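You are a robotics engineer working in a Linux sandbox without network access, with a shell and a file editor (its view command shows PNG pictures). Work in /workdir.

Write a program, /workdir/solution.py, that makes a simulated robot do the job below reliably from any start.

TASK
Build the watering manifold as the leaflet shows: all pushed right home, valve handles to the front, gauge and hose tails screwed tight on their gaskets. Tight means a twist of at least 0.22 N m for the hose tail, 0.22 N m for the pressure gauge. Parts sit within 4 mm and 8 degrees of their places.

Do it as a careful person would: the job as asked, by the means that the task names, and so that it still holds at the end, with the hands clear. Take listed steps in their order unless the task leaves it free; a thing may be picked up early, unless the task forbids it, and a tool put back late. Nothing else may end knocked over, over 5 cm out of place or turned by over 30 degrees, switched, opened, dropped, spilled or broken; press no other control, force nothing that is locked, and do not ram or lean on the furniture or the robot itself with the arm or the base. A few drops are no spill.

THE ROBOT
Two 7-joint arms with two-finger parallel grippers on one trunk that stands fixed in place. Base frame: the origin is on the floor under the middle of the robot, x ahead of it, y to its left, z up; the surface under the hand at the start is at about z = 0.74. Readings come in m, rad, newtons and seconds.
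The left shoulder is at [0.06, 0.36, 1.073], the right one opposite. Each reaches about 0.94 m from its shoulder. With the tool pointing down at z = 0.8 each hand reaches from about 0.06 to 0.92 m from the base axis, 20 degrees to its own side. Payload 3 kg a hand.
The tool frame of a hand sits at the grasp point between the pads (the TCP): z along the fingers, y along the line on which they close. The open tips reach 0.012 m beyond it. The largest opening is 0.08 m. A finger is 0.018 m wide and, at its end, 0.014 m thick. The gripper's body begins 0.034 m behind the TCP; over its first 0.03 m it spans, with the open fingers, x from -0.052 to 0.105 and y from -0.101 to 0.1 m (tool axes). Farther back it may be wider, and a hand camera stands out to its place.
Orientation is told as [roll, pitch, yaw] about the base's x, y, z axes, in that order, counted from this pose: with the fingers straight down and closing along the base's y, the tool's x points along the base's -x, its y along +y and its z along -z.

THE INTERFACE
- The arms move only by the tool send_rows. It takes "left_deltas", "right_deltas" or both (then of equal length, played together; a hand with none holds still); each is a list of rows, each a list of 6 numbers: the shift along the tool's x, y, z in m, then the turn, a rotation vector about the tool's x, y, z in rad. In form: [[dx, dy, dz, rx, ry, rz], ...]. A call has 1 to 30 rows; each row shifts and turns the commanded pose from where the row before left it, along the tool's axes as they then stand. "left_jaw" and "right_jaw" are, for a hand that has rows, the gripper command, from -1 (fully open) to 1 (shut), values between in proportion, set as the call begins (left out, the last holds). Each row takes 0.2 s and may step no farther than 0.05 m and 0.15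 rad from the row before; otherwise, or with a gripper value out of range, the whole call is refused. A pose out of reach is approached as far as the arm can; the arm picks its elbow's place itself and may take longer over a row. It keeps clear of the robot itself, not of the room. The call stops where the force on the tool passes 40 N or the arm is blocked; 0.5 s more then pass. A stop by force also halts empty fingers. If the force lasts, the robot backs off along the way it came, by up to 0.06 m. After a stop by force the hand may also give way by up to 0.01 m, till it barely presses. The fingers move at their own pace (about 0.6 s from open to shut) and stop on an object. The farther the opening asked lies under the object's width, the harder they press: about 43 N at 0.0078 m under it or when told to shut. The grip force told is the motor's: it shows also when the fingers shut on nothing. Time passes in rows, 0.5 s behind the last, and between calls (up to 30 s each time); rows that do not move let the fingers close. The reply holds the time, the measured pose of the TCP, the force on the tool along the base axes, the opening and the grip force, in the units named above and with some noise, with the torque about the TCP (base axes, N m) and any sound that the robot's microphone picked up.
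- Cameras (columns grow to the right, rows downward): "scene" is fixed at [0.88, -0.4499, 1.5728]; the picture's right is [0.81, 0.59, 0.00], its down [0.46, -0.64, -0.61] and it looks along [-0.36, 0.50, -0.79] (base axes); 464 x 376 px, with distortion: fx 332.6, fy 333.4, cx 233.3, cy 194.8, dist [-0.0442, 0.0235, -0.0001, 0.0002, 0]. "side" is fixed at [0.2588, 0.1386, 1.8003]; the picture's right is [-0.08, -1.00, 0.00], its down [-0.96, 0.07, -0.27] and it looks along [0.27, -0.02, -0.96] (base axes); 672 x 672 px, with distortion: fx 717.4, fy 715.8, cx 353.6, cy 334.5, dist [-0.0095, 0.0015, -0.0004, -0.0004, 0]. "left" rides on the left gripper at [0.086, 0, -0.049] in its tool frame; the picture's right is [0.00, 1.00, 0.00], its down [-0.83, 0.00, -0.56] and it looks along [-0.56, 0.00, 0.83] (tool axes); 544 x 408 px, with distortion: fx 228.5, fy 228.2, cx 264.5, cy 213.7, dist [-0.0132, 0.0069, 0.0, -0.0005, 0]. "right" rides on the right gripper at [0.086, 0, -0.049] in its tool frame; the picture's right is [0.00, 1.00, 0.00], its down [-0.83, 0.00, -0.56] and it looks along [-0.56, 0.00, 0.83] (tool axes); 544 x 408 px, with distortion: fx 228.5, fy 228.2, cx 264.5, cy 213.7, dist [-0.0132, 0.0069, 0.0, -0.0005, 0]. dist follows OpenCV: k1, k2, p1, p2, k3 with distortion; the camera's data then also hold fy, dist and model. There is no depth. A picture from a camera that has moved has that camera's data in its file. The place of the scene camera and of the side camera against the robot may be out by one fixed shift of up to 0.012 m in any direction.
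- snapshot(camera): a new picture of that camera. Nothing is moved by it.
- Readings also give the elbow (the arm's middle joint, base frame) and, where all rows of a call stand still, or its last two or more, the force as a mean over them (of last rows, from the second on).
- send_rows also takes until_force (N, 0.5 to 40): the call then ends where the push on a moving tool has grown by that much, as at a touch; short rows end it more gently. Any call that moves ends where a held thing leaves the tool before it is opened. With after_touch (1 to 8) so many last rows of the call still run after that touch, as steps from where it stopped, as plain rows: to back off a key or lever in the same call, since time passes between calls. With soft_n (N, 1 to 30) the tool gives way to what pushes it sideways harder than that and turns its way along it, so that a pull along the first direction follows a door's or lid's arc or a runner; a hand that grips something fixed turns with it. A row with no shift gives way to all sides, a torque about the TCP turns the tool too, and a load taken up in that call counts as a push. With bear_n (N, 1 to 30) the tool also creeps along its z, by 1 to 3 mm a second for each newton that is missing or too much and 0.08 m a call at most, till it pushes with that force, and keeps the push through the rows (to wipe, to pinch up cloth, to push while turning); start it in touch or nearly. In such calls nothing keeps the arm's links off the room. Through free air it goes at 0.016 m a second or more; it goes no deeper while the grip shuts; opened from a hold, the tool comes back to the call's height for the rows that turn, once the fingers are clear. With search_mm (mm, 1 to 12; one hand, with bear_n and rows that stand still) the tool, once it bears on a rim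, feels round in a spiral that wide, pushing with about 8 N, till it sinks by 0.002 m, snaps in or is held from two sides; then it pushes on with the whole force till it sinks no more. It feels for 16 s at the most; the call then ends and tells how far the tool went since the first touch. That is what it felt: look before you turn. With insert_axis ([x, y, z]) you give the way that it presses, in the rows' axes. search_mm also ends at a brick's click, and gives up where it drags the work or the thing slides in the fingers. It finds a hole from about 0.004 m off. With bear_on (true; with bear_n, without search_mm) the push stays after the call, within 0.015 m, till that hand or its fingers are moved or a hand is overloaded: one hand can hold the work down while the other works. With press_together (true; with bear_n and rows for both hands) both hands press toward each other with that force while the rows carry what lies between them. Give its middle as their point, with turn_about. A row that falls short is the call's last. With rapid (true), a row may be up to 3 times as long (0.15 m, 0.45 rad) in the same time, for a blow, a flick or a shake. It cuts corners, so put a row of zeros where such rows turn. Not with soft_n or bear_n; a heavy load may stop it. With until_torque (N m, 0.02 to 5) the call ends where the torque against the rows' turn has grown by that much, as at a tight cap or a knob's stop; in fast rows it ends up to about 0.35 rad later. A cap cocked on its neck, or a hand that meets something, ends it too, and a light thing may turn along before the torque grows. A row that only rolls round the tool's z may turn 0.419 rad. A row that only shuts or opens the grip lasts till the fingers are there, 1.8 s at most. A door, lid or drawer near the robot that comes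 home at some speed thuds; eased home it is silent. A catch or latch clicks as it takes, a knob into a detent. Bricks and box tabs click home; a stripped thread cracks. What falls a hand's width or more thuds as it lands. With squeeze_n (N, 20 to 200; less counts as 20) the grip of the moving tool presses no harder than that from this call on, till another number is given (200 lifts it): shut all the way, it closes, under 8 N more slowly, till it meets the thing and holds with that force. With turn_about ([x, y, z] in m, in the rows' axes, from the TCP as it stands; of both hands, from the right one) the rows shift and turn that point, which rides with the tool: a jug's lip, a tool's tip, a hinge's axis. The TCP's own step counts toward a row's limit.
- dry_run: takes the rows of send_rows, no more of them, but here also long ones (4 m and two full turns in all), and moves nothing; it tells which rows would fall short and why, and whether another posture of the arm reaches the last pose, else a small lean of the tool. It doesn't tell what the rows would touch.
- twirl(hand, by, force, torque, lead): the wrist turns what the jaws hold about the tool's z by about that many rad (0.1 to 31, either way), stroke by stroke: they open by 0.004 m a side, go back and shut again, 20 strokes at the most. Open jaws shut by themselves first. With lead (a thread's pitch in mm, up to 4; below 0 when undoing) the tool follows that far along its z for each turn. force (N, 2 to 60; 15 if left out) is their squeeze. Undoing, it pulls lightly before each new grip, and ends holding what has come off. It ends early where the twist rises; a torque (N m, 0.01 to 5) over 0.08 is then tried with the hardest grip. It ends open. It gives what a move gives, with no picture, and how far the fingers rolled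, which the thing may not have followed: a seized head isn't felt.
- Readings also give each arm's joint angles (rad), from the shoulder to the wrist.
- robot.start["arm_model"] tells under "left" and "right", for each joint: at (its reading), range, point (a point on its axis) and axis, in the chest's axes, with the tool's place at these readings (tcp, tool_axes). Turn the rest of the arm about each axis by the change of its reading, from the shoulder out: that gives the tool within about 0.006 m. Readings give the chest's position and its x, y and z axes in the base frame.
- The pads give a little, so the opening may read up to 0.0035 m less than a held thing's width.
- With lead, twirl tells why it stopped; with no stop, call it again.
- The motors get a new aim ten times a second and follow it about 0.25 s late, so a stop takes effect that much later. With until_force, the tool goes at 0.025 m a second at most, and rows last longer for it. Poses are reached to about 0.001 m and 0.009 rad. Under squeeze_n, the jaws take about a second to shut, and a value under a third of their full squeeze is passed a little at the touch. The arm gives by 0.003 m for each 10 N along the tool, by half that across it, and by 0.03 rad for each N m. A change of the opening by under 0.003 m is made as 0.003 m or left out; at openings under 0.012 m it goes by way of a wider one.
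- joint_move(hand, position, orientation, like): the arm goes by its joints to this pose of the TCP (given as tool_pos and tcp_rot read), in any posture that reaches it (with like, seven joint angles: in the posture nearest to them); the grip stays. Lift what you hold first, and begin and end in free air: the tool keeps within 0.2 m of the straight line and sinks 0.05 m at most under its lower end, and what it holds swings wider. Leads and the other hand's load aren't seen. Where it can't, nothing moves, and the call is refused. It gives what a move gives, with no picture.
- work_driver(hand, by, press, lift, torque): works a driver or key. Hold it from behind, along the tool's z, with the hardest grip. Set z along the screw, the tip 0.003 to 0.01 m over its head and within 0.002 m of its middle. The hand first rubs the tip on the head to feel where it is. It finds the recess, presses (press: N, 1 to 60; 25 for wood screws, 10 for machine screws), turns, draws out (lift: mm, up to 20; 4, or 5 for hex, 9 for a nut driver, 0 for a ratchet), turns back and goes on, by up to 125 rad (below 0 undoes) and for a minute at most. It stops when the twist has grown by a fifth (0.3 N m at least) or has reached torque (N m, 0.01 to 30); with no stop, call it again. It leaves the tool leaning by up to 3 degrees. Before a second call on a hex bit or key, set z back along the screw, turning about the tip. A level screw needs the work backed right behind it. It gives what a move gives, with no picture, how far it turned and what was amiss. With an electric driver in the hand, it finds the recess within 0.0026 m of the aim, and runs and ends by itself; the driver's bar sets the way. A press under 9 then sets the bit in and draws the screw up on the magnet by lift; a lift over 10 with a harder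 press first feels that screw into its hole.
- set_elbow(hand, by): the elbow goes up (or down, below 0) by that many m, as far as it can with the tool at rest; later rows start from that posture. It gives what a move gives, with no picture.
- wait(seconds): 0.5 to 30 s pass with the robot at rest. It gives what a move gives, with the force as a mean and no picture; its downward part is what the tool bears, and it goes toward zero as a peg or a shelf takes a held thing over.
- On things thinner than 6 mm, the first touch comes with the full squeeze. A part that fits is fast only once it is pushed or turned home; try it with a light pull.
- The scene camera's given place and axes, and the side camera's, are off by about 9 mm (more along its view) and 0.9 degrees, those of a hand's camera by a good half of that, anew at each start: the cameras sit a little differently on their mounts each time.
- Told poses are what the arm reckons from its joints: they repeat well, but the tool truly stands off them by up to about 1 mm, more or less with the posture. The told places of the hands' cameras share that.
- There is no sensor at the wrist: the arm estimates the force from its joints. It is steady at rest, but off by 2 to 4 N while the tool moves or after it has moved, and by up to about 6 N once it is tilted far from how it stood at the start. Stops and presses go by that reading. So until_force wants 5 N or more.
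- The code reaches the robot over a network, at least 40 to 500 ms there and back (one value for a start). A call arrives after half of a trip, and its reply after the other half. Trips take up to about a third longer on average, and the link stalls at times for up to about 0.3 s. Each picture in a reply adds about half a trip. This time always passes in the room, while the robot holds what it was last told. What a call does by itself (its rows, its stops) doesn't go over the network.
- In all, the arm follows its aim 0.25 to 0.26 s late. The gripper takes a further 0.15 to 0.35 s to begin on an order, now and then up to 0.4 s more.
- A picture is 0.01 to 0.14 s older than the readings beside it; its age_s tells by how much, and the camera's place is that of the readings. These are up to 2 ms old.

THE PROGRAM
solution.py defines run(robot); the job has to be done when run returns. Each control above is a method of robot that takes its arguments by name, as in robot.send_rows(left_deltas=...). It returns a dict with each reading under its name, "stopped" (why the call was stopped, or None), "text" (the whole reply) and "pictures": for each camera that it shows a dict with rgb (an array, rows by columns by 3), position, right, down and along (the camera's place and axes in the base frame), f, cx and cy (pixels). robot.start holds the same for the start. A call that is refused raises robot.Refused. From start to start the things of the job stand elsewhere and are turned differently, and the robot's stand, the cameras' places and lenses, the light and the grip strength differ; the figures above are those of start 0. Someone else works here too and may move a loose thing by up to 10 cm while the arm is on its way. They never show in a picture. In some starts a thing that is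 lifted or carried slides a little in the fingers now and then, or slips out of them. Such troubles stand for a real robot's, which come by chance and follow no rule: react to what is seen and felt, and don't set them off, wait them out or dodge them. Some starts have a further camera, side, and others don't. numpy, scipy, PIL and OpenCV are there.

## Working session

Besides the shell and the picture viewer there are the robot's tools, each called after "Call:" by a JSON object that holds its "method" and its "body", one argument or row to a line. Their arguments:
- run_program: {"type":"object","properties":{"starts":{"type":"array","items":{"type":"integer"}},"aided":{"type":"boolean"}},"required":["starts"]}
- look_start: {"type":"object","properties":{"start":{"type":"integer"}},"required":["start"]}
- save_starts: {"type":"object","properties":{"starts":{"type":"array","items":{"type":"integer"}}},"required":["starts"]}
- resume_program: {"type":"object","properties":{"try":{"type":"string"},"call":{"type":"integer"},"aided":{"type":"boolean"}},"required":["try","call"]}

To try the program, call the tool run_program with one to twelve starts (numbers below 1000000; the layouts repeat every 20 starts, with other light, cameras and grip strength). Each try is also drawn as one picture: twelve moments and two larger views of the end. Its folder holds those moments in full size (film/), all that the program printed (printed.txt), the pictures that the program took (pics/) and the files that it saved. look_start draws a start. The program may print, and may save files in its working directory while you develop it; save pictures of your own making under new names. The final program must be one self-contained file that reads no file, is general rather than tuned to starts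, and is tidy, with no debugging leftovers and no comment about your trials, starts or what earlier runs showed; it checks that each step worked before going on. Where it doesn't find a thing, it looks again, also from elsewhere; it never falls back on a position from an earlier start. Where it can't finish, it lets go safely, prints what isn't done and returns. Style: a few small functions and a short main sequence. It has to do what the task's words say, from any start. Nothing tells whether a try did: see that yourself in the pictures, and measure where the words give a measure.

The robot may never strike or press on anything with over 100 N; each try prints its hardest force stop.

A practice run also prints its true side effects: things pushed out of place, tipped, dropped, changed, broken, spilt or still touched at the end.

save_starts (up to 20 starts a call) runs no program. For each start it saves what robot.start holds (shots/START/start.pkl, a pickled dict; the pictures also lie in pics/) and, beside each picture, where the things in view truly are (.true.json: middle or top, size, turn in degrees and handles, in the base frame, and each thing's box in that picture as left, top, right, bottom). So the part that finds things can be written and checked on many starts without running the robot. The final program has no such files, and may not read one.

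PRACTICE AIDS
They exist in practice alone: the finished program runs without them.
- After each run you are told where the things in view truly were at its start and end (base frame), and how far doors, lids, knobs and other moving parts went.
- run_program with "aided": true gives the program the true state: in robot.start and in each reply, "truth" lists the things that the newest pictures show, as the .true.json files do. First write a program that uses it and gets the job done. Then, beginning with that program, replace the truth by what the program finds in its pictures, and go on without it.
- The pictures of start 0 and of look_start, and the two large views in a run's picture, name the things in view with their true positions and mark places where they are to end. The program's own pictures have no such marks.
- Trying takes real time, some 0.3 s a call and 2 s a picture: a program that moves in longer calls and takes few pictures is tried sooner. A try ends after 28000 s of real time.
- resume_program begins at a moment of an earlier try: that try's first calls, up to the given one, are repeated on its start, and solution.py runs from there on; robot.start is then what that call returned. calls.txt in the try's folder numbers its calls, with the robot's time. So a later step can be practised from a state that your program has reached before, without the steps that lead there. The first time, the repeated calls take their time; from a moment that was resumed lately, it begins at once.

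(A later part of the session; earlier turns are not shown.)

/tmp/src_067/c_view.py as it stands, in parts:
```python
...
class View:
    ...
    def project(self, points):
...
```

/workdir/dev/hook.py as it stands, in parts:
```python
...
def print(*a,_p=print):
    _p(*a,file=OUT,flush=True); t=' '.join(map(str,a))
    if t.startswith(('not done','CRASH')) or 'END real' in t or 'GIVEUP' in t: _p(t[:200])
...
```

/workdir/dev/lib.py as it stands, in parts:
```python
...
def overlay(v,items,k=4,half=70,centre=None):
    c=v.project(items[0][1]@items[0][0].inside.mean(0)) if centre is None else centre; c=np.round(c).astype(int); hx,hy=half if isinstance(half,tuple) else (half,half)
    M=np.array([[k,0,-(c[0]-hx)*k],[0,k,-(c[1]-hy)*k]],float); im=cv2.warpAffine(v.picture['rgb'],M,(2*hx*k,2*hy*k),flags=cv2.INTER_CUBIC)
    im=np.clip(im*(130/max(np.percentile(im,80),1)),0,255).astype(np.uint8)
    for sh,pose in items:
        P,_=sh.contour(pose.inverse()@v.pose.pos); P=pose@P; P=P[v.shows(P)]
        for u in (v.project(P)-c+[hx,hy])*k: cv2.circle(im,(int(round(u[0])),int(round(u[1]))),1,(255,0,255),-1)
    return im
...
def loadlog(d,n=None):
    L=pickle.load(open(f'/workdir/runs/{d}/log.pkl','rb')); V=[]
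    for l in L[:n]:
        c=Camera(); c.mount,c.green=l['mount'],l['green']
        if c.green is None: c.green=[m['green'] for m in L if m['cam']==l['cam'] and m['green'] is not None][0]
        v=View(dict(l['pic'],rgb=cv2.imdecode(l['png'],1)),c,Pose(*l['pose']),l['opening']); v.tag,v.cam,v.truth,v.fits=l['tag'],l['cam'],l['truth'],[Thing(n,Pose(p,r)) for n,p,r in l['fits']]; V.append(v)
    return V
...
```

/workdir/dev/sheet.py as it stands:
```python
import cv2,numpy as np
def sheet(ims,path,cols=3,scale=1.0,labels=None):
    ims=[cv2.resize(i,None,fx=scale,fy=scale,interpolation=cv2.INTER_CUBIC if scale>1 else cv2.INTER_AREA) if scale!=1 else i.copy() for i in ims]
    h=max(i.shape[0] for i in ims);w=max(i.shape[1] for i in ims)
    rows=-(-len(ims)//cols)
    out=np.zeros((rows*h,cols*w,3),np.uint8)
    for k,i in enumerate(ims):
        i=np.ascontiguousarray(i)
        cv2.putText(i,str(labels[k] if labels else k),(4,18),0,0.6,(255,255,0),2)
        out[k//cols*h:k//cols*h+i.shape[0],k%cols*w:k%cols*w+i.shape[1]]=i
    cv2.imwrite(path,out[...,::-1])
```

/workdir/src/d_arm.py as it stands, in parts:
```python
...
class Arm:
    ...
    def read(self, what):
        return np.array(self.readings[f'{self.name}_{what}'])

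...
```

```bash
cd /workdir; cat src/i_work.py
```

```text
# ---------------------------------------------------------------- handling the parts

def take(bench, plan):
    """Goes to a part, looks at it from close by, closes on it and lifts it, unless it is on its stem already."""
    arm, thing = plan.arm, plan.thing
    travel(bench, arm, (thing.pose @ plan.grip).moved(UP * 0.06), plan.opening)
    view = arm.look()
    check_unmoved(bench, view)
    locate(thing, view)
    arm.move((thing.pose @ plan.grip).moved(UP * 0.045))
    arm.move(thing.pose @ plan.grip, 0.005, until_force=10)
    (pinch if thing.name == 'gasket' else grasp)(plan)
    arm.load = plan
    if not thing.mounted:
        arm.move(arm.aim.moved(UP * 0.02), 0.005)


def grasp(plan):
    """Grips a rigid part, and notes how it looks in the hand."""
    arm, thing = plan.arm, plan.thing
    for _ in range(3):
        arm.jaws(0)
        if arm.read('grip_force') > 10:
            break
    if not plan.holds():
        raise Trouble(f'the fingers did not close on the {thing.name}')
    plan.grip = thing.pose.inverse() @ arm.pose
    plan.seeming, _ = in_hand(arm.look(), plan, np.zeros(4), (0.002, 0.002, 0.002, 0.02))


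def reach_round(plan):
    """Centres the fingers on a gasket, with their tips well past it, or else just off what it lies on."""
    arm, ring = plan.arm, plan.thing
    pose = ring.pose @ plan.grip
    arm.settle(pose)
    sink = (ring.pose.pos - pose.pos) @ pose.axis - KINDS['gasket'].height
    if sink > 0.002:
        arm.try_move(pose @ frame(z=sink), 0.002, until_force=6)
        plan.grip = plan.grip @ frame(z=(arm.pose.pos - pose.pos) @ pose.axis - 0.0004)
        arm.settle(ring.pose @ plan.grip)


def pinch(plan):
    """Lifts a gasket, held so lightly that it stays round and does not creep out.

    The jaws move in whole millimetres from where they stand, so after a firm grip, going off and back leaves a light one.
    """
    reach_round(plan)
    arm, pose = plan.arm, plan.thing.pose @ plan.grip
    for asked in ((0.032, 0.032, 0.033, 0.031) if kind(plan.thing) is KINDS['gasket'] else (0.035, 0.034, 0.033)) * 2:
        arm.move(pose, opening=0.04)
        width = arm.jaws(asked)
        if arm.read('grip_force') > 2:
            arm.jaws(width + 0.005)
            arm.jaws(width)
        if 0.5 < steady_grip(arm) < 1.7:
            arm.try_move(pose.moved(UP * 0.014), 0.002)
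            slide = gasket_slide(arm.look(), plan)
            if slide < 0.003:
                return
            arm.try_move(pose.moved(UP * min(slide, 0.014)), 0.002)  # sets it down again without pressing on it
            break
    raise Trouble('the gasket could not be held lightly')


def steady_grip(arm):
    forces = []
    for _ in range(3):
        arm.call('wait', seconds=0.5)
        forces.append(arm.read('grip_force'))
    return np.mean(forces)


def let_go(arm):
    """Opens the fingers and lifts them off the part."""
    arm.jaws(min(arm.read('width') + PLAY, OPEN))
    arm.load = None
    arm.move(arm.aim.moved(UP * 0.05), 0.01)


def put_down(bench, plan):
    """Sets the held part on the table."""
    travel(bench, plan.arm, plan.seat(0.03))
    plan.arm.try_move(plan.seat(), 0.005, until_force=8)
    let_go(plan.arm)
    plan.thing.pose = frame(*plan.goal.pos[:2], TABLE, plan.goal.yaw) if 0.01 < plan.goal.tilt < 0.7 else plan.goal


def shift_aside(bench, things, busy=()):
    """Moves the first of those things that can be moved to a free spot, if need be anyhow, or else a neighbour."""
    def distance(part):
        return min((np.linalg.norm(part.middle - thing.middle) for thing in things), default=np.inf)

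    movable = [part for part in sorted(bench.loose(), key=distance) if not part.mounted and kind(part) != KINDS['gasket']]
    choices = [(thing, False) for thing in things if thing in movable]
    choices += [(thing, True) for thing, _ in choices if thing.pose.tilt > 1 and thing.name != 'gasket']
    choices += [(part, False) for part in movable if part not in things and distance(part) < 0.12]
    for thing, anyhow in choices:
        plan = plan_aside(bench, thing, busy, anyhow)
        if plan:
            take(bench, plan)
            put_down(bench, plan)
            return survey(bench) if anyhow else None
    raise Trouble('nothing can be shifted to make room')


def arrange(bench, name, home, arms, pitches=PITCHES):
    """A plan for bringing such a part home. What prevents that is moved first: a neighbour, or the part itself."""
    mounted = [thing for thing in bench.loose(name) if thing.mounted]
    goals = [home] if mounted or 'valve' in name else [home @ spin for spin in SPINS]
    for _ in range(7):
        things = mounted or bench.loose(name)
        if not things:
            raise Trouble(f'no {name} is in sight')
        standing = [thing for thing in things if thing.pose.tilt < home.tilt + 0.3]
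        plan = best_plan(bench, arms, standing, goals, home.axis, pitches)
        in_the_way = blockers(bench, plan.poses(), plan.opening, but=plan.thing) if plan else []
        if plan and not in_the_way:
            return plan
        shift_aside(bench, in_the_way + things, plan.poses() if plan else ())
    raise Trouble(f'there is no way to bring the {name} to its place')


def bring(bench, plan):
    """Carries the part to the stem that takes it."""
    travel(bench, plan.arm, plan.seat(kind(plan.thing).depth + 0.025))


def line_up(plan, stem):
    """Looks at the held part and the stem, and holds the one just before the other."""
    view = plan.arm.look()
    ring = plan.thing.name == 'gasket'
    if np.isinf(gasket_slide(view, plan)) if ring else not plan.holds():
        raise Trouble(f'the {plan.thing.name} is no longer held as it was taken')
    if not ring:
        check_grip(view, plan)
    plan.goal = plan.goal.moved(misplacement(stem, plan.goal, view))
    plan.arm.settle(plan.seat(kind(plan.thing).depth + 0.003))


def feel_in(plan, slack, force):
    """Slides the part on; if it is stopped more than slack from its seat, it feels round for the opening."""
    arm = plan.arm
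    arm.try_move(plan.seat(0.002), 0.004, until_force=7)
    if plan.gap() > slack:
        arm.follow([arm.aim] * 2, bear_n=force, search_mm=5, insert_axis=(-plan.way @ arm.aim.rot).tolist())


def confirm(bench, plan):
    """Looks whether the part sits in its place, and if so counts it as fitted."""
    seen = sighting(plan.thing.name, plan.goal, [plan.arm.look()])
    if not seen or not in_place(seen, plan.goal):
        raise Trouble(f'the {plan.thing.name} is not seen in its place')
    plan.thing.pose, plan.thing.mounted, plan.thing.fitted = plan.goal, True, True


def in_place(thing, home):
    turned = abs(wrap(thing.pose.yaw - home.yaw)) if 'valve' in thing.name else 0
    return np.linalg.norm(thing.pose.pos - home.pos) < 0.004 and turned < deg(5)


def push_on(bench, name, home, stem):
    """Fits a part that is pushed home."""
    plan = arrange(bench, name, home, bench.arms)
    take(bench, plan)
    for _ in range(2):
        if plan.thing.mounted:
            plan.arm.move(plan.seat(plan.gap()))
        else:
            bring(bench, plan)
            line_up(plan, stem)
            feel_in(plan, 0.008, 20)
        plan.arm.try_move(plan.seat(-0.02), 0.002, until_force=25)
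        if plan.gap() < 0.01:
            let_go(plan.arm)
            return confirm(bench, plan)
        plan.arm.move(plan.seat(kind(plan.thing).depth + 0.01), 0.005)
    raise Trouble(f'the {name} does not go home')


def lay_gasket(bench, name, home, stem):
    """Puts a gasket over the spigot and strokes it down."""
    ring = next((ring for ring in bench.loose(name) if ring.mounted), None)
    if not ring:
        plan = arrange(bench, name, home, bench.arms, deg([0, -10, 10]))
        take(bench, plan)
        bring(bench, plan)
        line_up(plan, stem)
        plan.arm.move(plan.seat(max(0.011 - plan.grip.pos[2], 0.001)), 0.001)
        let_go(plan.arm)
        if not stroke_down(bench, plan.arm, plan.goal, stem):
            raise Trouble('the gasket is not on the spigot')
        ring = plan.thing
    ring.pose, ring.mounted, ring.fitted = home, True, True


def feel_for_gasket(bench, name, home, stem):
    """Feels whether a gasket has stayed on the spigot, and strokes it down. Returns it, or None."""
    arm = bench.arms[int(home.pos[1] < 0)]
    travel(bench, arm, hand(home.pos + UP * 0.06))
    stayed = stroke_down(bench, arm, home.moved(misplacement(stem, home, arm.look())), stem)
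    return Thing(name, home, mounted=True) if stayed else None


def stroke_down(bench, arm, home, stem):
    """Runs the fingertips down beside the spigot, from side after side, till they get as low as a flat gasket lets them.

    Tells whether there is a gasket: without one they get lower still.
    """
    top = home.pos + UP * 0.014
    yaws = bench.fixtures[0].pose.yaw + deg([45, -45, 0])  # on these sides a finger does not meet a valve's handle
    poses = [hand(top, yaw) for yaw in sorted(yaws, key=lambda yaw: abs(np.cos(yaw - (arm.aim @ DOWN).yaw)))]
    usable = np.isfinite(costs(arm, poses, UP, hand_boxes(0.045), [bench.points([stem])]))
    for pose in itertools.islice(itertools.cycle(itertools.compress(poses, usable)), 6):
        arm.move(pose.moved(UP * 0.025), opening=0.029)
        arm.settle(pose.moved(UP * 0.018))
        arm.try_move(pose.moved(-UP * 0.006), 0.002, until_force=6)
        gap = arm.pose.pos[2] - top[2]
        let_go(arm)
        if gap < 0.002:
            return gap > -0.0022
    raise Trouble('the gasket does not lie flat')


def choose_twirlers(bench, stem, nut):
    """The arms that may twirl the nut because the other one can hold the stem well; parts in its way are moved.

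    If the nut is on the stem from an earlier go, the arms take turns.
    """
    started = any(part.mounted for part in bench.loose(nut.name))
    for _ in range(4):
        for arm in bench.arms:
            park(bench, arm)
        ways = [hold_path(bench, arm, stem, nut) for arm in bench.arms]
        least, path = min(ways, key=lambda way: way[0])
        limit = SHIFT_COST if started else min(least + 0.8, SHIFT_COST)
        twirlers = [bench.other(arm) for arm, (cost, _) in zip(bench.arms, ways) if cost < limit]
        if twirlers:
            return [twirlers[bench.surveys % len(twirlers)]] if started else twirlers
        if path:
            shift_aside(bench, blockers(bench, path, holding_width(stem)), path)
    raise Trouble(f'no hand can hold the {stem.name}')


@contextmanager
def holding(bench, arm, stem, nut):
    """Holds the stem for the time being. The hand comes and goes while the other one is out of its way."""
    other, passed = bench.other(arm), []
    park(bench, other)
    cost, path = hold_path(bench, arm, stem, nut)
    if cost >= SHIFT_COST:
        raise Trouble(f'the {arm.name} hand cannot get at the {stem.name}')
    travel(bench, arm, path[0], holding_width(stem))
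    try:
        for pose in path[1:]:
            passed.append(arm.aim)
            arm.move(pose, 0.01 + 0.2 * apart(pose, path[-1]))
        arm.settle(path[-1])
        if arm.jaws(0) < 0.006:
            raise Trouble(f'the fingers did not close on the {stem.name}')
        arm.busy = True
        yield
    finally:
        with suppress(Trouble):
            if not other.load:
                let_go(other)
            park(bench, other)
        arm.busy = False
        arm.jaws(holding_width(stem))
        for pose in reversed(passed):
            arm.try_move(pose, 0.02)


def screw_on(bench, name, home, stem):
    """Fits a part with a nut: one hand twirls it tight while the other keeps the stem from turning along."""
    plan = arrange(bench, name, home, choose_twirlers(bench, stem, Thing(name, home)), PITCHES[:1])
    arm, stopped = plan.arm, ''
    if not plan.thing.mounted:
        take(bench, plan)
    with holding(bench, bench.other(arm), stem, Thing(name, home)):
        if plan.thing.mounted:
            take(bench, plan)
        else:
            bring(bench, plan)
            line_up(plan, stem)
        arm.load = None  # the thread takes the nut at the first touch, so it is never drawn back
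        if plan.gap() > 0.008:
            feel_in(plan, 0.0095, 8)
        for _ in range(6):
            stopped = stopped or arm.call('twirl', hand=arm.name, by=9.5, force=20, torque=0.3, lead=1.8)
        if 'rose to the torque' not in stopped or plan.gap() > 0.005:
            raise Trouble(f'the {name} did not get tight')
        let_go(arm)
        confirm(bench, plan)
```

```bash
cd /workdir; cat dev/hook.py dev/lib.py dev/cases.sh dev/resume.sh dev/ev.sh dev/build.sh; ls dev dev/cases
```

```text
import pickle,sys,time,traceback
np.set_printoptions(precision=1,suppress=True,linewidth=220)
LOG=[]; G={'truth':None,'bench':None,'verbose':True}
OUT=open('full.txt','w')
def print(*a,_p=print):
    _p(*a,file=OUT,flush=True); t=' '.join(map(str,a))
    if t.startswith(('not done','CRASH')) or 'END real' in t or 'GIVEUP' in t: _p(t[:200])
def P(*a): print('%4.0f'%(G['bench'].arms[0].readings['t'] if G['bench'] else 0),'#%d'%G.get('calls',0),*a)
def caller(n=2): return sys._getframe(n).f_code.co_name
def rv(r): return np.degrees(Rotation.from_matrix(r).as_rotvec())
TN={'riser':'white riser','red valve':'red outlet valve','blue valve':'blue outlet valve','yellow valve':'yellow outlet valve','adaptor':'threaded adaptor','stop end':'grey stop end','hose tail':'hose tail','gasket':'black gasket','gauge':'pressure gauge'}
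def true(name,near):
    T=[t for t in G['truth'] or [] if t['name']==TN.get(name)]
    if not T: return ''
    t=min(T,key=lambda t:np.linalg.norm(np.array(t['centre'])-near)); return 'true %s y%d t%d'%(t['centre'],t['yaw'],t['tilt'])
def short(t): return 'UNTIL' if 'changed by as much as was asked' in t else t.replace('; the commanded pose is now the measured one','')[:150]
class Spy:
    def __init__(s,r): s.r=r; s.start=r.start; s.Refused=r.Refused
    def __getattr__(s,n):
        def f(**k):
            r=getattr(s.r,n)(**k); G['calls']=G.get('calls',0)+1
            if n=='snapshot': G['truth']=r.get('truth')
            elif n not in ('dry_run','wait') and (r.get('stopped') or n!='send_rows' or 'search_mm' in k or r.get('sound') or 'microphone' in r['text'] or 'heard' in r['text']):
                h=k.get('hand') or ('left' if 'left_deltas' in k else 'right')
                P('   ',n,h,np.array(r[h+'_tool_pos'])*1000,'F',r[h+'_wrist_force'],'w',r[h+'_width'],short(r.get('stopped') or ''),{a:b for a,b in r.items() if not a.startswith(('left_','right_','chest','text','truth','pictures','stopped','stops so','left joints','right joints')) and a!='t'} or '')
            return r
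        return f
_look=Arm.look
def look(s):
    v=_look(s); ok,png=cv2.imencode('.png',v.picture['rgb'])
    v.index=len(LOG); LOG.append(dict(tag=caller(),cam=s.name,pic={k:x for k,x in v.picture.items() if k!='rgb'},png=png,pose=(v.tool.pos,v.tool.rot),opening=v.opening,mount=s.camera.mount,green=s.camera.green,truth=G['truth'],fits=[])); return v
Arm.look=look
_fol=Arm.follow
def follow(s,poses,opening=None,**o):
    a=s.aim; r=_fol(s,poses,opening,**o)
    if not r and not s.readings['stopped']: P('    SHORT',caller(),caller(3),caller(4),len(poses),'from',a.pos*1000,'to',poses[-1].pos*1000,'err',(s.pose.pos-poses[-1].pos)*1000,rv(s.pose.rot@poses[-1].rot.T),'F',s.read('wrist_force'),'w',s.read('width'),'q',s.read('joint angles'))
    return r
Arm.follow=follow
_fit=fit_edges
def fit_edges(*a,**k):
    r=_fit(*a,**k); G['met']=r[1]; G.setdefault('fits',[]).append(r); return r
_locate=locate
def locate(thing,view):
    p=thing.pose; who=caller()
    try: _locate(thing,view)
    finally:
        q=thing.pose; LOG[view.index]['fits'].append((thing.name,q.pos,q.rot))
        P('  v%d'%view.index,who,thing.name,'met %.2f'%G['met'],q.pos*1000,'d',(q.pos-p.pos)*1000,rv(q.rot@p.rot.T),true(thing.name,thing.middle))
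_mis=misplacement
def misplacement(stem,home,view):
    r=_mis(stem,home,view); P('  v%d'%view.index,'misplacement',stem.name,'met %.2f'%G['met'],r*1000,true(stem.name,stem.middle)); return r
_cg=check_grip
def check_grip(view,plan):
    g=plan.grip; G['fits']=[]; thing=plan.thing
    try: _cg(view,plan)
    finally:
        q=view.tool@plan.grip.inverse(); p=view.tool@g.inverse(); LOG[view.index]['fits'].append((thing.name,q.pos,q.rot))
        T=[t for t in G['truth'] or [] if t['name']==TN[thing.name]]; c=p@CENTRE[thing.name.split()[-1]]; e=''
        if T:
            t=min(T,key=lambda t:np.linalg.norm(np.array(t['centre'])-c)); e='true-nominal(tool) %s t%d'%((np.array(t['centre'])-c)@view.tool.rot*1000,t['tilt'])
        P('  v%d'%view.index,'held',thing.name,*['%s %.2f'%((v-plan.seeming)*[1000,1000,1000,57],m) for v,m in (G['fits'][0],max(G['fits'],key=lambda f:f[1]))],'USED' if plan.grip is not g else '',e,'F%.1f'%plan.arm.read('grip_force'))
CENTRE={'end':[0,0,0.0138],'riser':[0,0,0.035],'valve':[0.0105,0,0.038],'adaptor':[0,0,0.025],'gasket':[0,0,0],'tail':[0,0,0.0213],'gauge':[0,0,0.022]}
_si=sighting
def sighting(name,home,views):
    G['fits']=[]; r=_si(name,home,views); t=r or Thing(name,home); LOG[views[0].index]['fits'].append((name,t.pose.pos,t.pose.rot))
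    P('  v%d'%views[0].index,caller(),name,'SEEN' if r else 'NOT SEEN','met %.2f like %.2f'%(max(m for v,m in G['fits']),likeness(t,views)),'d',(t.pose.pos-home.pos)*1000,rv(t.pose.rot@home.rot.T),true(name,t.middle)); return r
_lg=let_go
def let_go(arm):
    if arm.load: P('    let go gap %.1f'%(arm.load.gap()*1000),caller())
    _lg(arm)
_take=take
def take(bench,plan):
    a=plan.thing.pose@plan.grip; b=plan.goal@plan.grip
    P(G.pop('who',None) or caller(),plan.thing.name,plan.arm.name,'ANYHOW'*(plan.opening==OPEN),'tilt %d>%d'%(np.degrees(plan.thing.pose.tilt),np.degrees(plan.goal.tilt)),'cost %.1f'%plan.cost,'tilts %d %d'%(180-np.degrees(a.tilt),180-np.degrees(b.tilt)),'yaws %d %d'%(np.degrees((a@DOWN).yaw),np.degrees((b@DOWN).yaw)),plan.thing.pose.pos*1000,'->',plan.goal.pos*1000)
    _take(bench,plan); P('    held w %.4f f %.1f'%(plan.arm.read('width'),plan.arm.read('grip_force')))
_gs=gasket_slide
def gasket_slide(view,plan):
    r=_gs(view,plan); P('  v%d'%view.index,'ring slide %.0f'%(r*1000),'w %.4f F %.1f'%(plan.arm.read('width'),G['sg'])); return r
_sg=steady_grip
def steady_grip(arm):
    G['sg']=_sg(arm)
    if not 0.5<G['sg']<1.7: P('      pinch w %.4f F %.1f'%(arm.read('width'),G['sg']))
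    return G['sg']
_cal=calibrate
def calibrate(arm,views,things):
    m=_cal(arm,views,things); P('cal',arm.name,len(views),'met %.2f'%m,arm.camera.mount*1000,things[0].pose.pos*1000); return m
_survey=survey
def survey(bench):
    G['bench']=bench; _survey(bench); P('survey',len(bench.parts),['%s %s t%d %s'%(p.name,p.middle*1000,np.degrees(p.pose.tilt),true(p.name,p.middle)) for p in bench.loose() if abs(np.degrees(p.pose.tilt)-112)>0.01 if p.pose.tilt>0.03 or abs(p.pose.pos[2]-(0.7607 if p.name=='gasket' else 0.74))>0.001],'v%d'%(len(LOG)-10))
_fit1=fit
def fit(bench,name,place):
    pickle.dump(state(bench),open('state%02d.pkl'%sum(p.fitted for p in bench.parts),'wb')); P('STEP',sum(p.fitted for p in bench.parts),name)
    _fit1(bench,name,place)
def state(b):
    return dict(calls=G['calls'],fix=[(t.name,t.pose.pos,t.pose.rot) for t in b.fixtures],parts=[(t.name,t.pose.pos,t.pose.rot,t.fitted) for t in b.parts],clutter=b.clutter,spots=b.spots,cams=[(a.camera.mount,a.camera.green) for a in b.arms],model=b.arms[0].readings['arm_model'])
def restore(robot,path):
    d=pickle.load(open(path,'rb')); robot.start.setdefault('arm_model',d['model']); b=Bench(robot); G['bench']=b; G['calls']=d['calls']
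    b.fixtures=[Thing(n,Pose(p,r)) for n,p,r in d['fix']]; b.parts=[Thing(n,Pose(p,r),f,f) for n,p,r,f in d['parts']]; b.clutter,b.spots=d['clutter'],d['spots']; b.surveys=1; b.calibrated=True
    for a,(m,g) in zip(b.arms,d['cams']): a.camera.mount,a.camera.green=m,g
    return b
main=run
def run(robot):
    t0=time.time()
    try: main(Spy(robot))
    except Exception as e: print('CRASH',repr(e)[:300],' < '.join('%s:%d'%(f.name,f.lineno) for f in traceback.extract_tb(e.__traceback__)[::-1]))
    finally: pickle.dump(LOG,open('log.pkl','wb')); P('END real %.0f'%(time.time()-t0))
import glob,pickle,sys,time
sys.path.insert(0,'/workdir/dev')
from sheet import sheet
for f in sorted(glob.glob('/workdir/src/*.py')): exec(compile(open(f).read(),f,'exec'))
np.set_printoptions(precision=4,suppress=True,linewidth=220)
CAMT=Pose(np.array([0.086,0,-0.049]),np.array([[0,1,0],[-0.829,0,-0.559],[-0.559,0,0.829]]).T)
def mkview(l,cams,opening=0.08):
    v=View(l['pic'],cams[l['cam']],None,l.get('opening',l.get('read',{}).get(l['cam']+'_width',opening))); v.tool=v.told@CAMT.inverse(); v.tag=l['tag']; v.cam=l['cam']; return v
def overlay(v,items,k=4,half=70,centre=None):
    c=v.project(items[0][1]@items[0][0].inside.mean(0)) if centre is None else centre; c=np.round(c).astype(int); hx,hy=half if isinstance(half,tuple) else (half,half)
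    M=np.array([[k,0,-(c[0]-hx)*k],[0,k,-(c[1]-hy)*k]],float); im=cv2.warpAffine(v.picture['rgb'],M,(2*hx*k,2*hy*k),flags=cv2.INTER_CUBIC)
    im=np.clip(im*(130/max(np.percentile(im,80),1)),0,255).astype(np.uint8)
    for sh,pose in items:
        P,_=sh.contour(pose.inverse()@v.pose.pos); P=pose@P; P=P[v.shows(P)]
        for u in (v.project(P)-c+[hx,hy])*k: cv2.circle(im,(int(round(u[0])),int(round(u[1]))),1,(255,0,255),-1)
    return im
NAMES={'white riser':'riser','red outlet valve':'red valve','blue outlet valve':'blue valve','yellow outlet valve':'yellow valve','threaded adaptor':'adaptor','grey stop end':'stop end','hose tail':'hose tail','black gasket':'gasket','pressure gauge':'gauge'}
def load(k):
    d=pickle.load(open(glob.glob(f'/workdir/runs/02[34]_start{k}/log.pkl')[0],'rb')); cams={'left':Camera(),'right':Camera()}; V=[]
    for l in d['log']:
        v=View(l['pic'],cams[l['cam']],Pose(*l['pose']),l['opening']); v.tag=l['tag']; v.cam=l['cam']; V.append(v)
    return V,cams,d['truth']
def loadcal(k):
    V,cams,T=load(k); c=pickle.load(open(f'/workdir/dev/cal/{k}.pkl','rb'))
    for n in cams: cams[n].mount=c['mount'][n]; cams[n].green=c['green'][n]
    return V,cams,T,Thing('manifold',Pose(*c['M'])),Thing('peg strip',Pose(*c['S']))
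def truth_things(T):
    out=[]
    for t in T:
        if t['name'] not in NAMES or 'gasket' in t['name'] or t['tilt']>20: continue
        n=NAMES[t['name']]; c=t['centre']; p=frame(c[0],c[1],TABLE,deg(t['yaw']-90))
        if 'valve' in n: p=p.moved(-0.0105*p.rot[:,0])
        out.append(Thing(n,p))
    return out
def first_hit(shape,eye,pts):
    d=unit(pts-eye); r=np.linalg.norm(pts-eye,axis=1); s=np.arange(-0.07,0.002,0.001)
    P=pts[:,None]+d[:,None]*s[:,None]; D=np.array([p.distance(P) for p in shape.pieces]); hit=(D.min(0)<=0).argmax(1)
    return D[:,np.arange(len(pts)),hit].argmin(0)
def edge_stats(samples,reach=2.5):
    """samples: (view, shape, pose). Prints for each circle/side of the model how far the picture's edge lies off, in mm."""
    from collections import defaultdict
    D=defaultdict(list)
    for v,sh,pose in samples:
        P,Dr=sh.contour(pose.inverse()@v.pose.pos); ok=v.shows(pose@P); P,Dr=P[ok],Dr[ok]
        if len(P)<5: continue
        f,n,w=v.edges_near(pose@P,Dr@pose.rot.T,reach); u=v.project(pose@P); miss=((f-u)*n).sum(1)
        pc=np.argmin([np.abs(p.distance(P))+1*(np.min(np.linalg.norm(p.edges()[None,:,:3]-P[:,None],axis=-1),1)>1e-6) for p in sh.pieces],0)
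        for j in set(pc):
            m=pc==j; p=sh.pieces[j]
            if isinstance(p,Slab):
                er=np.where(np.abs(Dr[m][:,:1])>0.5,np.sign(P[m][:,1:2])*Y,np.sign(P[m][:,:1])*X); ez=np.tile(UP,(m.sum(),1)); keys=[('slab','end' if abs(d[0])>0.5 else 'side%+d'%np.sign(q[0])) for d,q in zip(Dr[m],P[m])]
            else:
                L=p.place.inverse()@P[m]; er=unit(L*[1,1,0])@p.place.rot.T; ez=np.tile(p.place.axis,(m.sum(),1)); side=np.abs(Dr[m]@p.place.axis)>0.1
                keys=[(p.colour,'side' if s else 'ring',round(np.hypot(*l[:2])*1000,1 if not s else 0),round(l[2]*1000,1) if not s else round(l[2]*1000/(6 if sh is not SHAPES['manifold'] else 40))*(6 if sh is not SHAPES['manifold'] else 40)) for l,s in zip(L,side)]
            J=[((v.project(pose@(P[m]+e*0.001))-u[m])*n[m]).sum(1) for e in(er,ez)]
            for k,a,b,c,d in zip(keys,J[0],J[1],miss[m],w[m]): D[k].append((a,b,c,d))
    for k in sorted(D,key=lambda k:(k[0],k[-1],k[1])):
        a=np.array(D[k]); w=a[:,3].copy(); x=np.zeros(2); A=a[:,:2] if k[1] == 'ring' or k[0]=='slab' else a[:,:2]*[1,0]
        for _ in range(6):
            ww=w/(1+((A@x-a[:,2])/0.7)**2); x=np.linalg.solve(A.T@(A*ww[:,None])+0.5*np.eye(2),A.T@(ww*a[:,2]))
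        print('  %-40s n %5d strength %.2f hit %.2f  dr %+.2f dz %+.2f'%(' '.join(map(str,k)),len(a),w.mean(),np.mean(w*(np.abs(A@x-a[:,2])<0.8)),*x))
def loaddet(k): return [Thing(n,Pose(p,r)) for n,p,r in pickle.load(open(f'/workdir/dev/cal/det{k}.pkl','rb'))]
def loadlog(d,n=None):
    L=pickle.load(open(f'/workdir/runs/{d}/log.pkl','rb')); V=[]
    for l in L[:n]:
        c=Camera(); c.mount,c.green=l['mount'],l['green']
        if c.green is None: c.green=[m['green'] for m in L if m['cam']==l['cam'] and m['green'] is not None][0]
        v=View(dict(l['pic'],rgb=cv2.imdecode(l['png'],1)),c,Pose(*l['pose']),l['opening']); v.tag,v.cam,v.truth,v.fits=l['tag'],l['cam'],l['truth'],[Thing(n,Pose(p,r)) for n,p,r in l['fits']]; V.append(v)
    return V
class FakeRobot:
    Refused=Exception
    def __init__(s,k): s.start=pickle.load(open(f'/workdir/shots/{k}/start.pkl','rb'))
def loadstate(d,step):
    k=int(d.split('start')[1])%20; s=pickle.load(open(f'/workdir/runs/{d}/state{step:02d}.pkl','rb')); r=FakeRobot(k); r.start['arm_model']=s['model']; b=Bench(r)
    b.fixtures=[Thing(n,Pose(p,q)) for n,p,q in s['fix']]; b.parts=[Thing(n,Pose(p,q),f,f) for n,p,q,f in s['parts']]; b.clutter,b.spots=s['clutter'],s['spots']
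    for a,(m,g) in zip(b.arms,s['cams']): a.camera.mount,a.camera.green=m,g
    return b
CENTRE={'end':[0,0,0.0138],'riser':[0,0,0.035],'valve':[0.0105,0,0.038],'adaptor':[0,0,0.025],'gasket':[0,0,0],'tail':[0,0,0.0213],'gauge':[0,0,0.022]}
def centre(t): return t.pose@np.array(CENTRE[t.name.split()[-1]])
def loadcase(name):
    c=pickle.load(open(f'/workdir/dev/cases/{name}.pkl','rb')); b=loadstate(c['run'],c['step']); V=[]
    for l in c['logs']:
        cam=Camera(); cam.mount,cam.green=l['mount'],l['green']; v=View(dict(l['pic'],rgb=cv2.imdecode(l['png'],1)),cam,Pose(*l['pose']),l['opening']); v.cam=l['cam']; V.append(v)
    for cam in ('left','right'):
        own=[v for v in V if v.cam==cam]; own[0].camera.learn_green(own)
        for v in own: v.camera=own[0].camera
    T=[dict(t,name=NAMES[t['name']]) for t in c['truth']]
    for n,place in LEAFLET:
        t=Thing(n,b.fixtures[0].pose@place,True)
        if not any(p.fitted and p.name==n and np.linalg.norm(p.pose.pos-t.pose.pos)<0.01 for p in b.parts) and any(u['name']==n and np.linalg.norm((centre(t)-u['centre'])*[1,1,0.4])<0.012 for u in T): b.parts.append(t)
    T=[u for u in T if not any(p.mounted and p.name==u['name'] and np.linalg.norm((centre(p)-u['centre'])*[1,1,0.4])<0.02 for p in b.parts)]
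    return b,V,T
def off_table(d):
    import os
    f=f'/workdir/dev/cal/off_{d}.npy'
    if not os.path.exists(f):
        b=loadstate(d,0); V=[v for v in loadlog(d)[:24] if v.tag=='look_from'][:20]
        for v in V: v.camera=b.arms[v.cam=='right'].camera
        b.map_table(Evidence(V)); np.save(f,b.off_table)
    return np.load(f)
#!/bin/bash
export OMP_NUM_THREADS=1 OPENBLAS_NUM_THREADS=1
for p in 0 1; do python /workdir/dev/t_case.py $p "$@" > /tmp/case$p.txt 2>&1 & done; wait; cat /tmp/case0.txt /tmp/case1.txt | sort
#!/bin/bash
# usage: resume.sh run_dir step [last]
cd /workdir; python - "$@" <<'P'
import sys,pickle
d,k=sys.argv[1],int(sys.argv[2]); last=int(sys.argv[3]) if len(sys.argv)>3 else 17
s=pickle.load(open(f'{d}/state{k:02d}.pkl','rb')); print('resume at call',s['calls'])
open('/tmp/res.py','w').write(f'''
def main(robot):
    bench=restore(robot,'/workdir/{d}/state{k:02d}.pkl')
    for name,place in LEAFLET[{k}:{last}]: fit(bench,name,place)
    pickle.dump(state(bench),open('state{last:02d}.pkl','wb'))
''')
P
dev/build.sh dev/hook.py /tmp/res.py
#!/bin/bash
# events of a run
grep -E "STEP|DROP|GIVEUP|^fitting|^finding|survey|shift_aside|40 N|USED|CRASH|NOT SEEN.*confirm|confirm.*NOT" /workdir/runs/$1/full.txt | awk '/STEP/{s=$0;next} {if(s){print s; s=""} print}' | sed -E 's/the (left|right) hand did not get there/\1/; s/; the commanded pose.*//; s/stopped in row [0-9]+ \((left|right) hand\): //; s/ +/ /g; s/yaws [-0-9]+ [-0-9]+//' | sed -E "s/(, )?'hose tail \[[^']*t11[12] [^']*'//g" | grep -v "TEST DROP" | cut -c1-${2:-210}
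#!/bin/bash
# usage: build.sh [extra files]
cd /workdir; python - "$@" <<'P'
import glob,sys
open('solution.py','w').write('\n\n'.join(open(f).read() for f in sorted(glob.glob('src/*.py'))+sys.argv[1:]))
P
dev:
base0.py
base1.py
build.sh
cal
cal0.py
cases
cases.sh
catch.py
collect.py
collect2.py
drop.py
ev.sh
exp_lay.py
geo.py
geo0.pkl
hand0.pkl
hold1.py
hook.py
lib.py
meas.py
meas2.py
mkbench.py
mount0.pkl
paint.pkl
par.sh
pics.sh
pr.sh
res3.py
resume.sh
ring2.py
ring3.py
ring4.py
ring5.py
ring6.py
ring7.py
ring8.py
ringtest.py
sheet.py
stat1.py
stat2.py
t_arms.py
t_cal.py
t_cand.py
t_case.py
t_det.py
t_end.py
t_ik.py
t_ik2.py
t_map.py
t_paint.py
t_plan.py
t_plan2.py
tw1.py
tw2.py

dev/cases:
043_start11_v028.pkl
043_start11_v046.pkl
043_start11_v066.pkl
043_start11_v078.pkl
043_start11_v096.pkl
043_start11_v124.pkl
043_start11_v136.pkl
043_start11_v212.pkl
043_start11_v225.pkl
043_start11_v237.pkl
043_start11_v253.pkl
043_start11_v269.pkl
043_start11_v286.pkl
043_start11_v300.pkl
043_start11_v382.pkl
043_start11_v397.pkl
043_start11_v412.pkl
043_start1_v033.pkl
043_start1_v051.pkl
043_start1_v085.pkl
043_start1_v097.pkl
043_start1_v136.pkl
043_start1_v148.pkl
043_start1_v201.pkl
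043_start1_v213.pkl
043_start1_v225.pkl
043_start1_v241.pkl
043_start1_v263.pkl
043_start1_v285.pkl
043_start1_v297.pkl
043_start4_v034.pkl
043_start4_v052.pkl
043_start4_v072.pkl
043_start4_v100.pkl
043_start4_v123.pkl
043_start4_v136.pkl
043_start4_v148.pkl
043_start4_v162.pkl
043_start4_v175.pkl
043_start4_v186.pkl
043_start4_v318.pkl
043_start8_v026.pkl
043_start8_v042.pkl
043_start8_v059.pkl
043_start8_v081.pkl
043_start8_v095.pkl
043_start8_v113.pkl
043_start8_v139.pkl
043_start8_v159.pkl
043_start8_v173.pkl
043_start8_v193.pkl
043_start8_v207.pkl
043_start8_v233.pkl
043_start8_v251.pkl
043_start8_v263.pkl
043_start8_v323.pkl
043_start8_v338.pkl
043_start8_v356.pkl
043_start8_v375.pkl
047_start22_v030.pkl
047_start22_v054.pkl
047_start22_v069.pkl
047_start22_v101.pkl
047_start22_v138.pkl
047_start22_v152.pkl
047_start26_v066.pkl
047_start26_v083.pkl
047_start26_v094.pkl
```

```bash
cd /workdir; awk '/STEP 9/{f=1} f' runs/068_start38/full.txt | cut -c1-260 | head -90; ls runs/068_start38 runs/068_start38/film | head -60
```

```text
 618 #295 STEP 9 gasket
 618 #295 lay_gasket gasket right  tilt 0>0 cost 1.7 tilts 0 0 yaws 38 44 [ 473.5 -184.1  760.7] -> [568.5 142.  905. ]
 627 #299   v71 take gasket met 0.89 [ 474.3 -183.7  760.7] d [0.8 0.4 0. ] [0. 0. 0.] true [0.473, -0.184, 0.761] y-81 t0
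 644 #309       pinch w 0.0338 F 0.2
 654 #316       pinch w 0.0338 F 0.1
 665 #323       pinch w 0.0338 F 0.3
 676 #330       pinch w 0.0338 F 0.5
 689 #339   v72 ring slide -1 w 0.0338 F 0.7
 692 #340     held w 0.0338 f 0.2
 698 #344   v73 ring slide -1 w 0.0338 F 0.7
 698 #344   v73 misplacement red valve met 0.57 [ 0.9  0.3 -0. ] true [0.558, 0.142, 0.879] y-90 t0
 708 #349     let go gap 6.6 lay_gasket
 716 #354     send_rows right [569.7 142.3 918.4] F [-0.2, 0.3, 2.3] w 0.0287 UNTIL 
 723 #356 STEP 10 gasket
 723 #356 lay_gasket gasket right  tilt 0>0 cost 1.7 tilts 0 0 yaws 38 0 [453.4 -55.7 760.7] -> [568.  47. 905.]
 732 #359   v74 take gasket met 0.95 [454.  -55.4 760.7] d [0.6 0.2 0. ] [0. 0. 0.] true [0.453, -0.056, 0.761] y-81 t0
 759 #377       pinch w 0.0338 F 0.2
 770 #384       pinch w 0.0338 F 0.1
 781 #391       pinch w 0.0338 F 0.1
 792 #398       pinch w 0.0338 F 0.4
 803 #405       pinch w 0.0338 F 0.5
 813 #412       pinch w 0.0338 F 0.5
 824 #419       pinch w 0.0338 F 0.2
 837 #428   v75 ring slide -1 w 0.0338 F 0.7
 840 #429     held w 0.0338 f 0.6
 845 #433   v76 ring slide 4 w 0.0338 F 0.7
 845 #433   v76 misplacement blue valve met 0.68 [ 3.4 -0.1 -0. ] true [0.557, 0.047, 0.879] y-91 t0
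 851 #435     let go gap 6.5 lay_gasket
 859 #441     send_rows right [571.9  47.4 932.6] F [-0.4, -0.3, 2.6] w 0.0287 UNTIL 
 870 #446     send_rows right [571.7  47.  921. ] F [-0.9, 0.4, 2.3] w 0.0287 UNTIL 
 880 #451     send_rows right [571.9  47.4 914.8] F [0.6, 1.3, 2.3] w 0.0287 UNTIL 
fitting the gasket: the gasket is not on the spigot
 902 #460     SHORT swing cross park 21 from [ 572.    46.7 1014.6] to [ 330. -560. 1080.] err [-3.8  1.7  2.2] [-0.3 -0.3 -0.4] F [0.5 0.4 1.6] w 0.0609 q [-0.2 -0.8 -0.4  2.7 -0.3  1.2 -0.4]
 904 #462     joint_move right [ 330.4 -560.  1080.3] F [0.5, -0.1, 2.0] w 0.0609  
 912 #465   v77 misplacement blue valve met 0.67 [ 1.9 -0.2 -0. ] true [0.558, 0.048, 0.879] y-91 t0
 922 #473     send_rows left [570.4  46.7 915.1] F [0.3, 1.5, 1.9] w 0.0286 UNTIL 
 969 #496 survey 17 ['hose tail [ 343.5 -183.4  756.1] t112 true [0.344, -0.187, 0.754] y-42 t112', 'gasket [339.8 704.3 766.5] t89 true [0.569, 0.142, 0.905] y-76 t0'] v78
 969 #496 lay_gasket gasket right  tilt 0>0 cost 1.7 tilts 0 0 yaws 38 0 [ 463.4 -119.6  760.7] -> [568.  47. 905.]
 987 #499   v88 take gasket met 0.95 [ 464.  -119.6  760.7] d [ 0.6 -0.   0. ] [0. 0. 0.] true [0.463, -0.12, 0.761] y-81 t0
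1013 #517       pinch w 0.0338 F 0.5
1026 #526   v89 ring slide 0 w 0.0338 F 0.5
1029 #527     held w 0.0338 f 0.3
1035 #531   v90 ring slide -1 w 0.0338 F 0.5
1035 #531   v90 misplacement blue valve met 0.65 [ 3.1 -0.2 -0. ] true [0.557, 0.048, 0.879] y-91 t0
1045 #537     let go gap 6.1 lay_gasket
1058 #547     send_rows right [570.7  47.1 930. ] F [0.0, 0.0, 1.0] w 0.0287 UNTIL 
1069 #552     send_rows right [570.5  48.2 918.5] F [-0.8, 0.6, 2.8] w 0.0287 UNTIL 
1076 #554 STEP 11 gasket
1076 #554 lay_gasket gasket left  tilt 0>0 cost 1.7 tilts 0 0 yaws -21 -45 [443.2   8.8 760.7] -> [567.5 -48.  905. ]
1089 #558   v91 take gasket met 0.91 [442.5   8.5 760.7] d [-0.7 -0.3  0. ] [0. 0. 0.] true [0.443, 0.009, 0.761] y-81 t0
1112 #573       pinch w 0.0338 F 0.4
1122 #580       pinch w 0.0338 F 0.4
1135 #589   v92 ring slide 1 w 0.0340 F 0.6
1138 #590     held w 0.0340 f 0.9
1143 #594   v93 ring slide 1 w 0.0340 F 0.6
1143 #594   v93 misplacement yellow valve met 0.56 [-1.4  1.   0. ] true [0.557, -0.048, 0.879] y-90 t0
1151 #598     let go gap 5.9 lay_gasket
1168 #610     send_rows left [566.8 -47.1 919.3] F [1.2, 2.5, 2.4] w 0.0291 UNTIL 
1175 #612 STEP 12 gasket
1175 #612 shift_aside gasket left  tilt 89>14 cost 1.8 tilts 54 20 yaws 0 -134 [339.9 701.8 767.4] -> [422.9 286.3 746.6]
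1183 #613     SHORT swing cross travel 25 from [566.4 -47.  969.2] to [351. 702. 840.] err [-0.4 -1.  -5.4] [-0.8 -0.1  0. ] F [2.3 2.6 2.1] w 0.05 q [-0.4  0.6 -0.3  2.  -0.4  1.4 -0.5]
1186 #615     joint_move left [ 350.7  701.7 1079.9] F [1.5, 2.4, 1.8] w 0.05  
1190 #618   v94 take gasket met 0.07 [339.9 701.8 767.4] d [0. 0. 0.] [0. 0. 0.] true [0.569, 0.142, 0.905] y-76 t0
fitting the gasket: the gasket is not seen where it should be
1208 #627   v95 misplacement adaptor met 0.66 [ 0.7  0.9 -0. ] true [0.568, -0.142, 0.866] y-97 t0
1266 #656 survey 16 [] v96
fitting the gasket: no gasket is in sight
1294 #665   v106 misplacement adaptor met 0.68 [ 1.   0.2 -0. ] true [0.568, -0.143, 0.866] y-97 t0
1306 #675     send_rows right [ 568.6 -142.8  889. ] F [-0.8, 0.1, 3.5] w 0.0286 UNTIL 
1359 #699 survey 16 [] v107
fitting the gasket: no gasket is in sight
1385 #708   v117 misplacement adaptor met 0.66 [ 1.3  0.8 -0. ] true [0.568, -0.142, 0.866] y-97 t0
1447 #741 survey 17 ['gasket [354.6 685.3 764.4] t59 true [0.569, 0.142, 0.905] y-76 t0'] v118
1447 #741 shift_aside gasket left  tilt 59>0 cost 1.5 tilts 41 18 yaws 86 -153 [357.  684.8 765.2] -> [415.7 278.6 743. ]
1470 #745   v128 take gasket met 0.13 [357.  684.8 765.2] d [0. 0. 0.] [0. 0. 0.] true [0.569, 0.142, 0.905] y-76 t0
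fitting the gasket: the gasket is not seen where it should be
1489 #754   v129 misplacement adaptor met 0.64 [ 1.1  0.9 -0. ] true [0.568, -0.142, 0.866] y-97 t0
1546 #781 survey 16 [] v130
fitting the gasket: no gasket is in sight
1574 #790   v140 misplacement adaptor met 0.68 [ 1.5  0.8 -0. ] true [0.568, -0.143, 0.866] y-97 t0
1632 #818 survey 16 [] v141
fitting the gasket: no gasket is in sight
1659 #827   v151 misplacement adaptor met 0.68 [ 1.1  0.5 -0. ] true [0.568, -0.143, 0.866] y-97 t0
1668 #834     send_rows right [ 568.5 -142.5  889.3] F [0.2, -0.6, 2.2] w 0.0287 UNTIL 
1719 #858 survey 17 ['gasket [354.6 685.4 764.4] t59 true [0.569, 0.142, 0.905] y-76 t0'] v152
1719 #858 shift_aside gasket left  tilt 59>0 cost 1.5 tilts 41 18 yaws 87 -152 [357.  684.9 765.2] -> [415.7 282.6 743. ]
1742 #862   v162 take gasket met 0.13 [357.  684.9 765.2] d [0. 0. 0.] [0. 0. 0.] true [0.569, 0.142, 0.905] y-76 t0
fitting the gasket: the gasket is not seen where it should be
1762 #871   v163 misplacement adaptor met 0.67 [ 0.4  0.9 -0. ] true [0.568, -0.143, 0.866] y-97 t0
1766 #874     send_rows right [ 567.9 -141.9  889.1] F [0.5, 0.3, 3.1] w 0.0292 UNTIL 
runs/068_start38:
calls.txt
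film
film.png
full.txt
log.pkl
pics
printed.txt
solution.py
state00.pkl
state01.pkl
state02.pkl
state03.pkl
state04.pkl
state05.pkl
state06.pkl
state07.pkl
state08.pkl
state09.pkl
state10.pkl
state11.pkl
state12.pkl

runs/068_start38/film:
00_0s.png
01_56s.png
02_135s.png
03_221s.png
04_348s.png
05_544s.png
06_748s.png
07_986s.png
08_1214s.png
09_1500s.png
10_1845s.png
11_2217s.png
```

```bash
cd /workdir; cat > /tmp/t1.py <<'P'
exec(open('/workdir/dev/lib.py').read())
V=loadlog('068_start38',110)
for i in list(range(73,80))+list(range(88,107)):
    v=V[i]; print(i,v.tag,v.cam,[(t['centre'],t['tilt']) for t in v.truth or [] if 'gasket' in t['name']])
ims=[]
for i in (73,76,90,93):
    v=V[i]; c=v.project(v.tool@np.array([0,0,0.025]))
    ims.append(overlay(v,[],k=4,half=60,centre=c))
ims2=[]
for i in (77,95,99,102):
    v=V[i]; c=v.project(np.array([0.568,-0.048 if i>77 else 0.047,0.905]))
    ims2.append(overlay(v,[],k=4,half=60,centre=c))
cv2.imwrite('v/a.png',np.vstack([np.hstack(ims),np.hstack(ims2)])[...,::-1])
P
python /tmp/t1.py
```

```text
73 line_up right [([0.443, 0.009, 0.761], 0), ([0.453, -0.056, 0.761], 0), ([0.463, -0.12, 0.761], 0), ([0.567, 0.142, 0.945], 0)]
74 take right [([0.443, 0.009, 0.761], 0), ([0.453, -0.056, 0.761], 0), ([0.463, -0.12, 0.761], 0), ([0.569, 0.142, 0.905], 0)]
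75 pinch right [([0.443, 0.009, 0.761], 0), ([0.454, -0.055, 0.775], 1), ([0.463, -0.12, 0.761], 0), ([0.569, 0.142, 0.905], 0)]
76 line_up right [([0.443, 0.009, 0.761], 0), ([0.568, 0.048, 0.94], 0), ([0.463, -0.12, 0.761], 0), ([0.569, 0.142, 0.905], 0)]
77 feel_for_gasket left [([0.443, 0.009, 0.761], 0), ([0.517, -0.532, 0.758], 90), ([0.463, -0.12, 0.761], 0), ([0.569, 0.142, 0.905], 0)]
78 look_from left [([0.443, 0.009, 0.761], 0), ([0.517, -0.532, 0.758], 90), ([0.463, -0.12, 0.761], 0), ([0.569, 0.142, 0.905], 0)]
79 look_from left [([0.443, 0.009, 0.761], 0), ([0.517, -0.532, 0.758], 90), ([0.463, -0.12, 0.761], 0), ([0.569, 0.142, 0.905], 0)]
88 take right [([0.443, 0.009, 0.761], 0), ([0.517, -0.532, 0.758], 90), ([0.463, -0.12, 0.761], 0), ([0.569, 0.142, 0.905], 0)]
89 pinch right [([0.443, 0.009, 0.761], 0), ([0.517, -0.532, 0.758], 90), ([0.463, -0.12, 0.776], 0), ([0.569, 0.142, 0.905], 0)]
90 line_up right [([0.443, 0.009, 0.761], 0), ([0.517, -0.532, 0.758], 90), ([0.568, 0.048, 0.944], 0), ([0.569, 0.142, 0.905], 0)]
91 take left [([0.443, 0.009, 0.761], 0), ([0.517, -0.532, 0.758], 90), ([0.568, 0.048, 0.905], 0), ([0.569, 0.142, 0.905], 0)]
92 pinch left [([0.441, 0.009, 0.774], 5), ([0.517, -0.532, 0.758], 90), ([0.568, 0.048, 0.905], 0), ([0.569, 0.142, 0.905], 0)]
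93 line_up left [([0.566, -0.048, 0.944], 5), ([0.517, -0.532, 0.758], 90), ([0.568, 0.048, 0.905], 0), ([0.569, 0.142, 0.905], 0)]
94 take left [([0.566, -0.046, 0.914], 32), ([0.517, -0.532, 0.758], 90), ([0.568, 0.048, 0.905], 0), ([0.569, 0.142, 0.905], 0)]
95 feel_for_gasket right [([0.566, -0.046, 0.914], 32), ([0.517, -0.532, 0.758], 90), ([0.568, 0.048, 0.905], 0), ([0.569, 0.142, 0.905], 0)]
96 look_from left [([0.566, -0.046, 0.914], 32), ([0.517, -0.532, 0.758], 90), ([0.568, 0.048, 0.905], 0), ([0.569, 0.142, 0.905], 0)]
97 look_from left [([0.566, -0.046, 0.914], 32), ([0.517, -0.532, 0.758], 90), ([0.568, 0.048, 0.905], 0), ([0.569, 0.142, 0.905], 0)]
98 look_from left [([0.566, -0.046, 0.914], 32), ([0.517, -0.532, 0.758], 90), ([0.568, 0.048, 0.905], 0), ([0.569, 0.142, 0.905], 0)]
99 look_from left [([0.566, -0.046, 0.914], 32), ([0.517, -0.532, 0.758], 90), ([0.568, 0.048, 0.905], 0), ([0.569, 0.142, 0.905], 0)]
100 look_from left [([0.566, -0.046, 0.914], 32), ([0.517, -0.532, 0.758], 90), ([0.568, 0.048, 0.905], 0), ([0.569, 0.142, 0.905], 0)]
101 look_from right [([0.566, -0.046, 0.914], 32), ([0.517, -0.532, 0.758], 90), ([0.568, 0.048, 0.905], 0), ([0.569, 0.142, 0.905], 0)]
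102 look_from right [([0.566, -0.046, 0.914], 32), ([0.517, -0.532, 0.758], 90), ([0.568, 0.048, 0.905], 0), ([0.569, 0.142, 0.905], 0)]
103 look_from right [([0.566, -0.046, 0.914], 32), ([0.517, -0.532, 0.758], 90), ([0.568, 0.048, 0.905], 0), ([0.569, 0.142, 0.905], 0)]
104 look_from right [([0.566, -0.046, 0.914], 32), ([0.517, -0.532, 0.758], 90), ([0.568, 0.048, 0.905], 0), ([0.569, 0.142, 0.905], 0)]
105 look_from right [([0.566, -0.046, 0.914], 32), ([0.517, -0.532, 0.758], 90), ([0.568, 0.048, 0.905], 0), ([0.569, 0.142, 0.905], 0)]
106 feel_for_gasket right [([0.566, -0.046, 0.914], 32), ([0.517, -0.532, 0.758], 90), ([0.568, 0.048, 0.905], 0), ([0.569, 0.142, 0.905], 0)]
```

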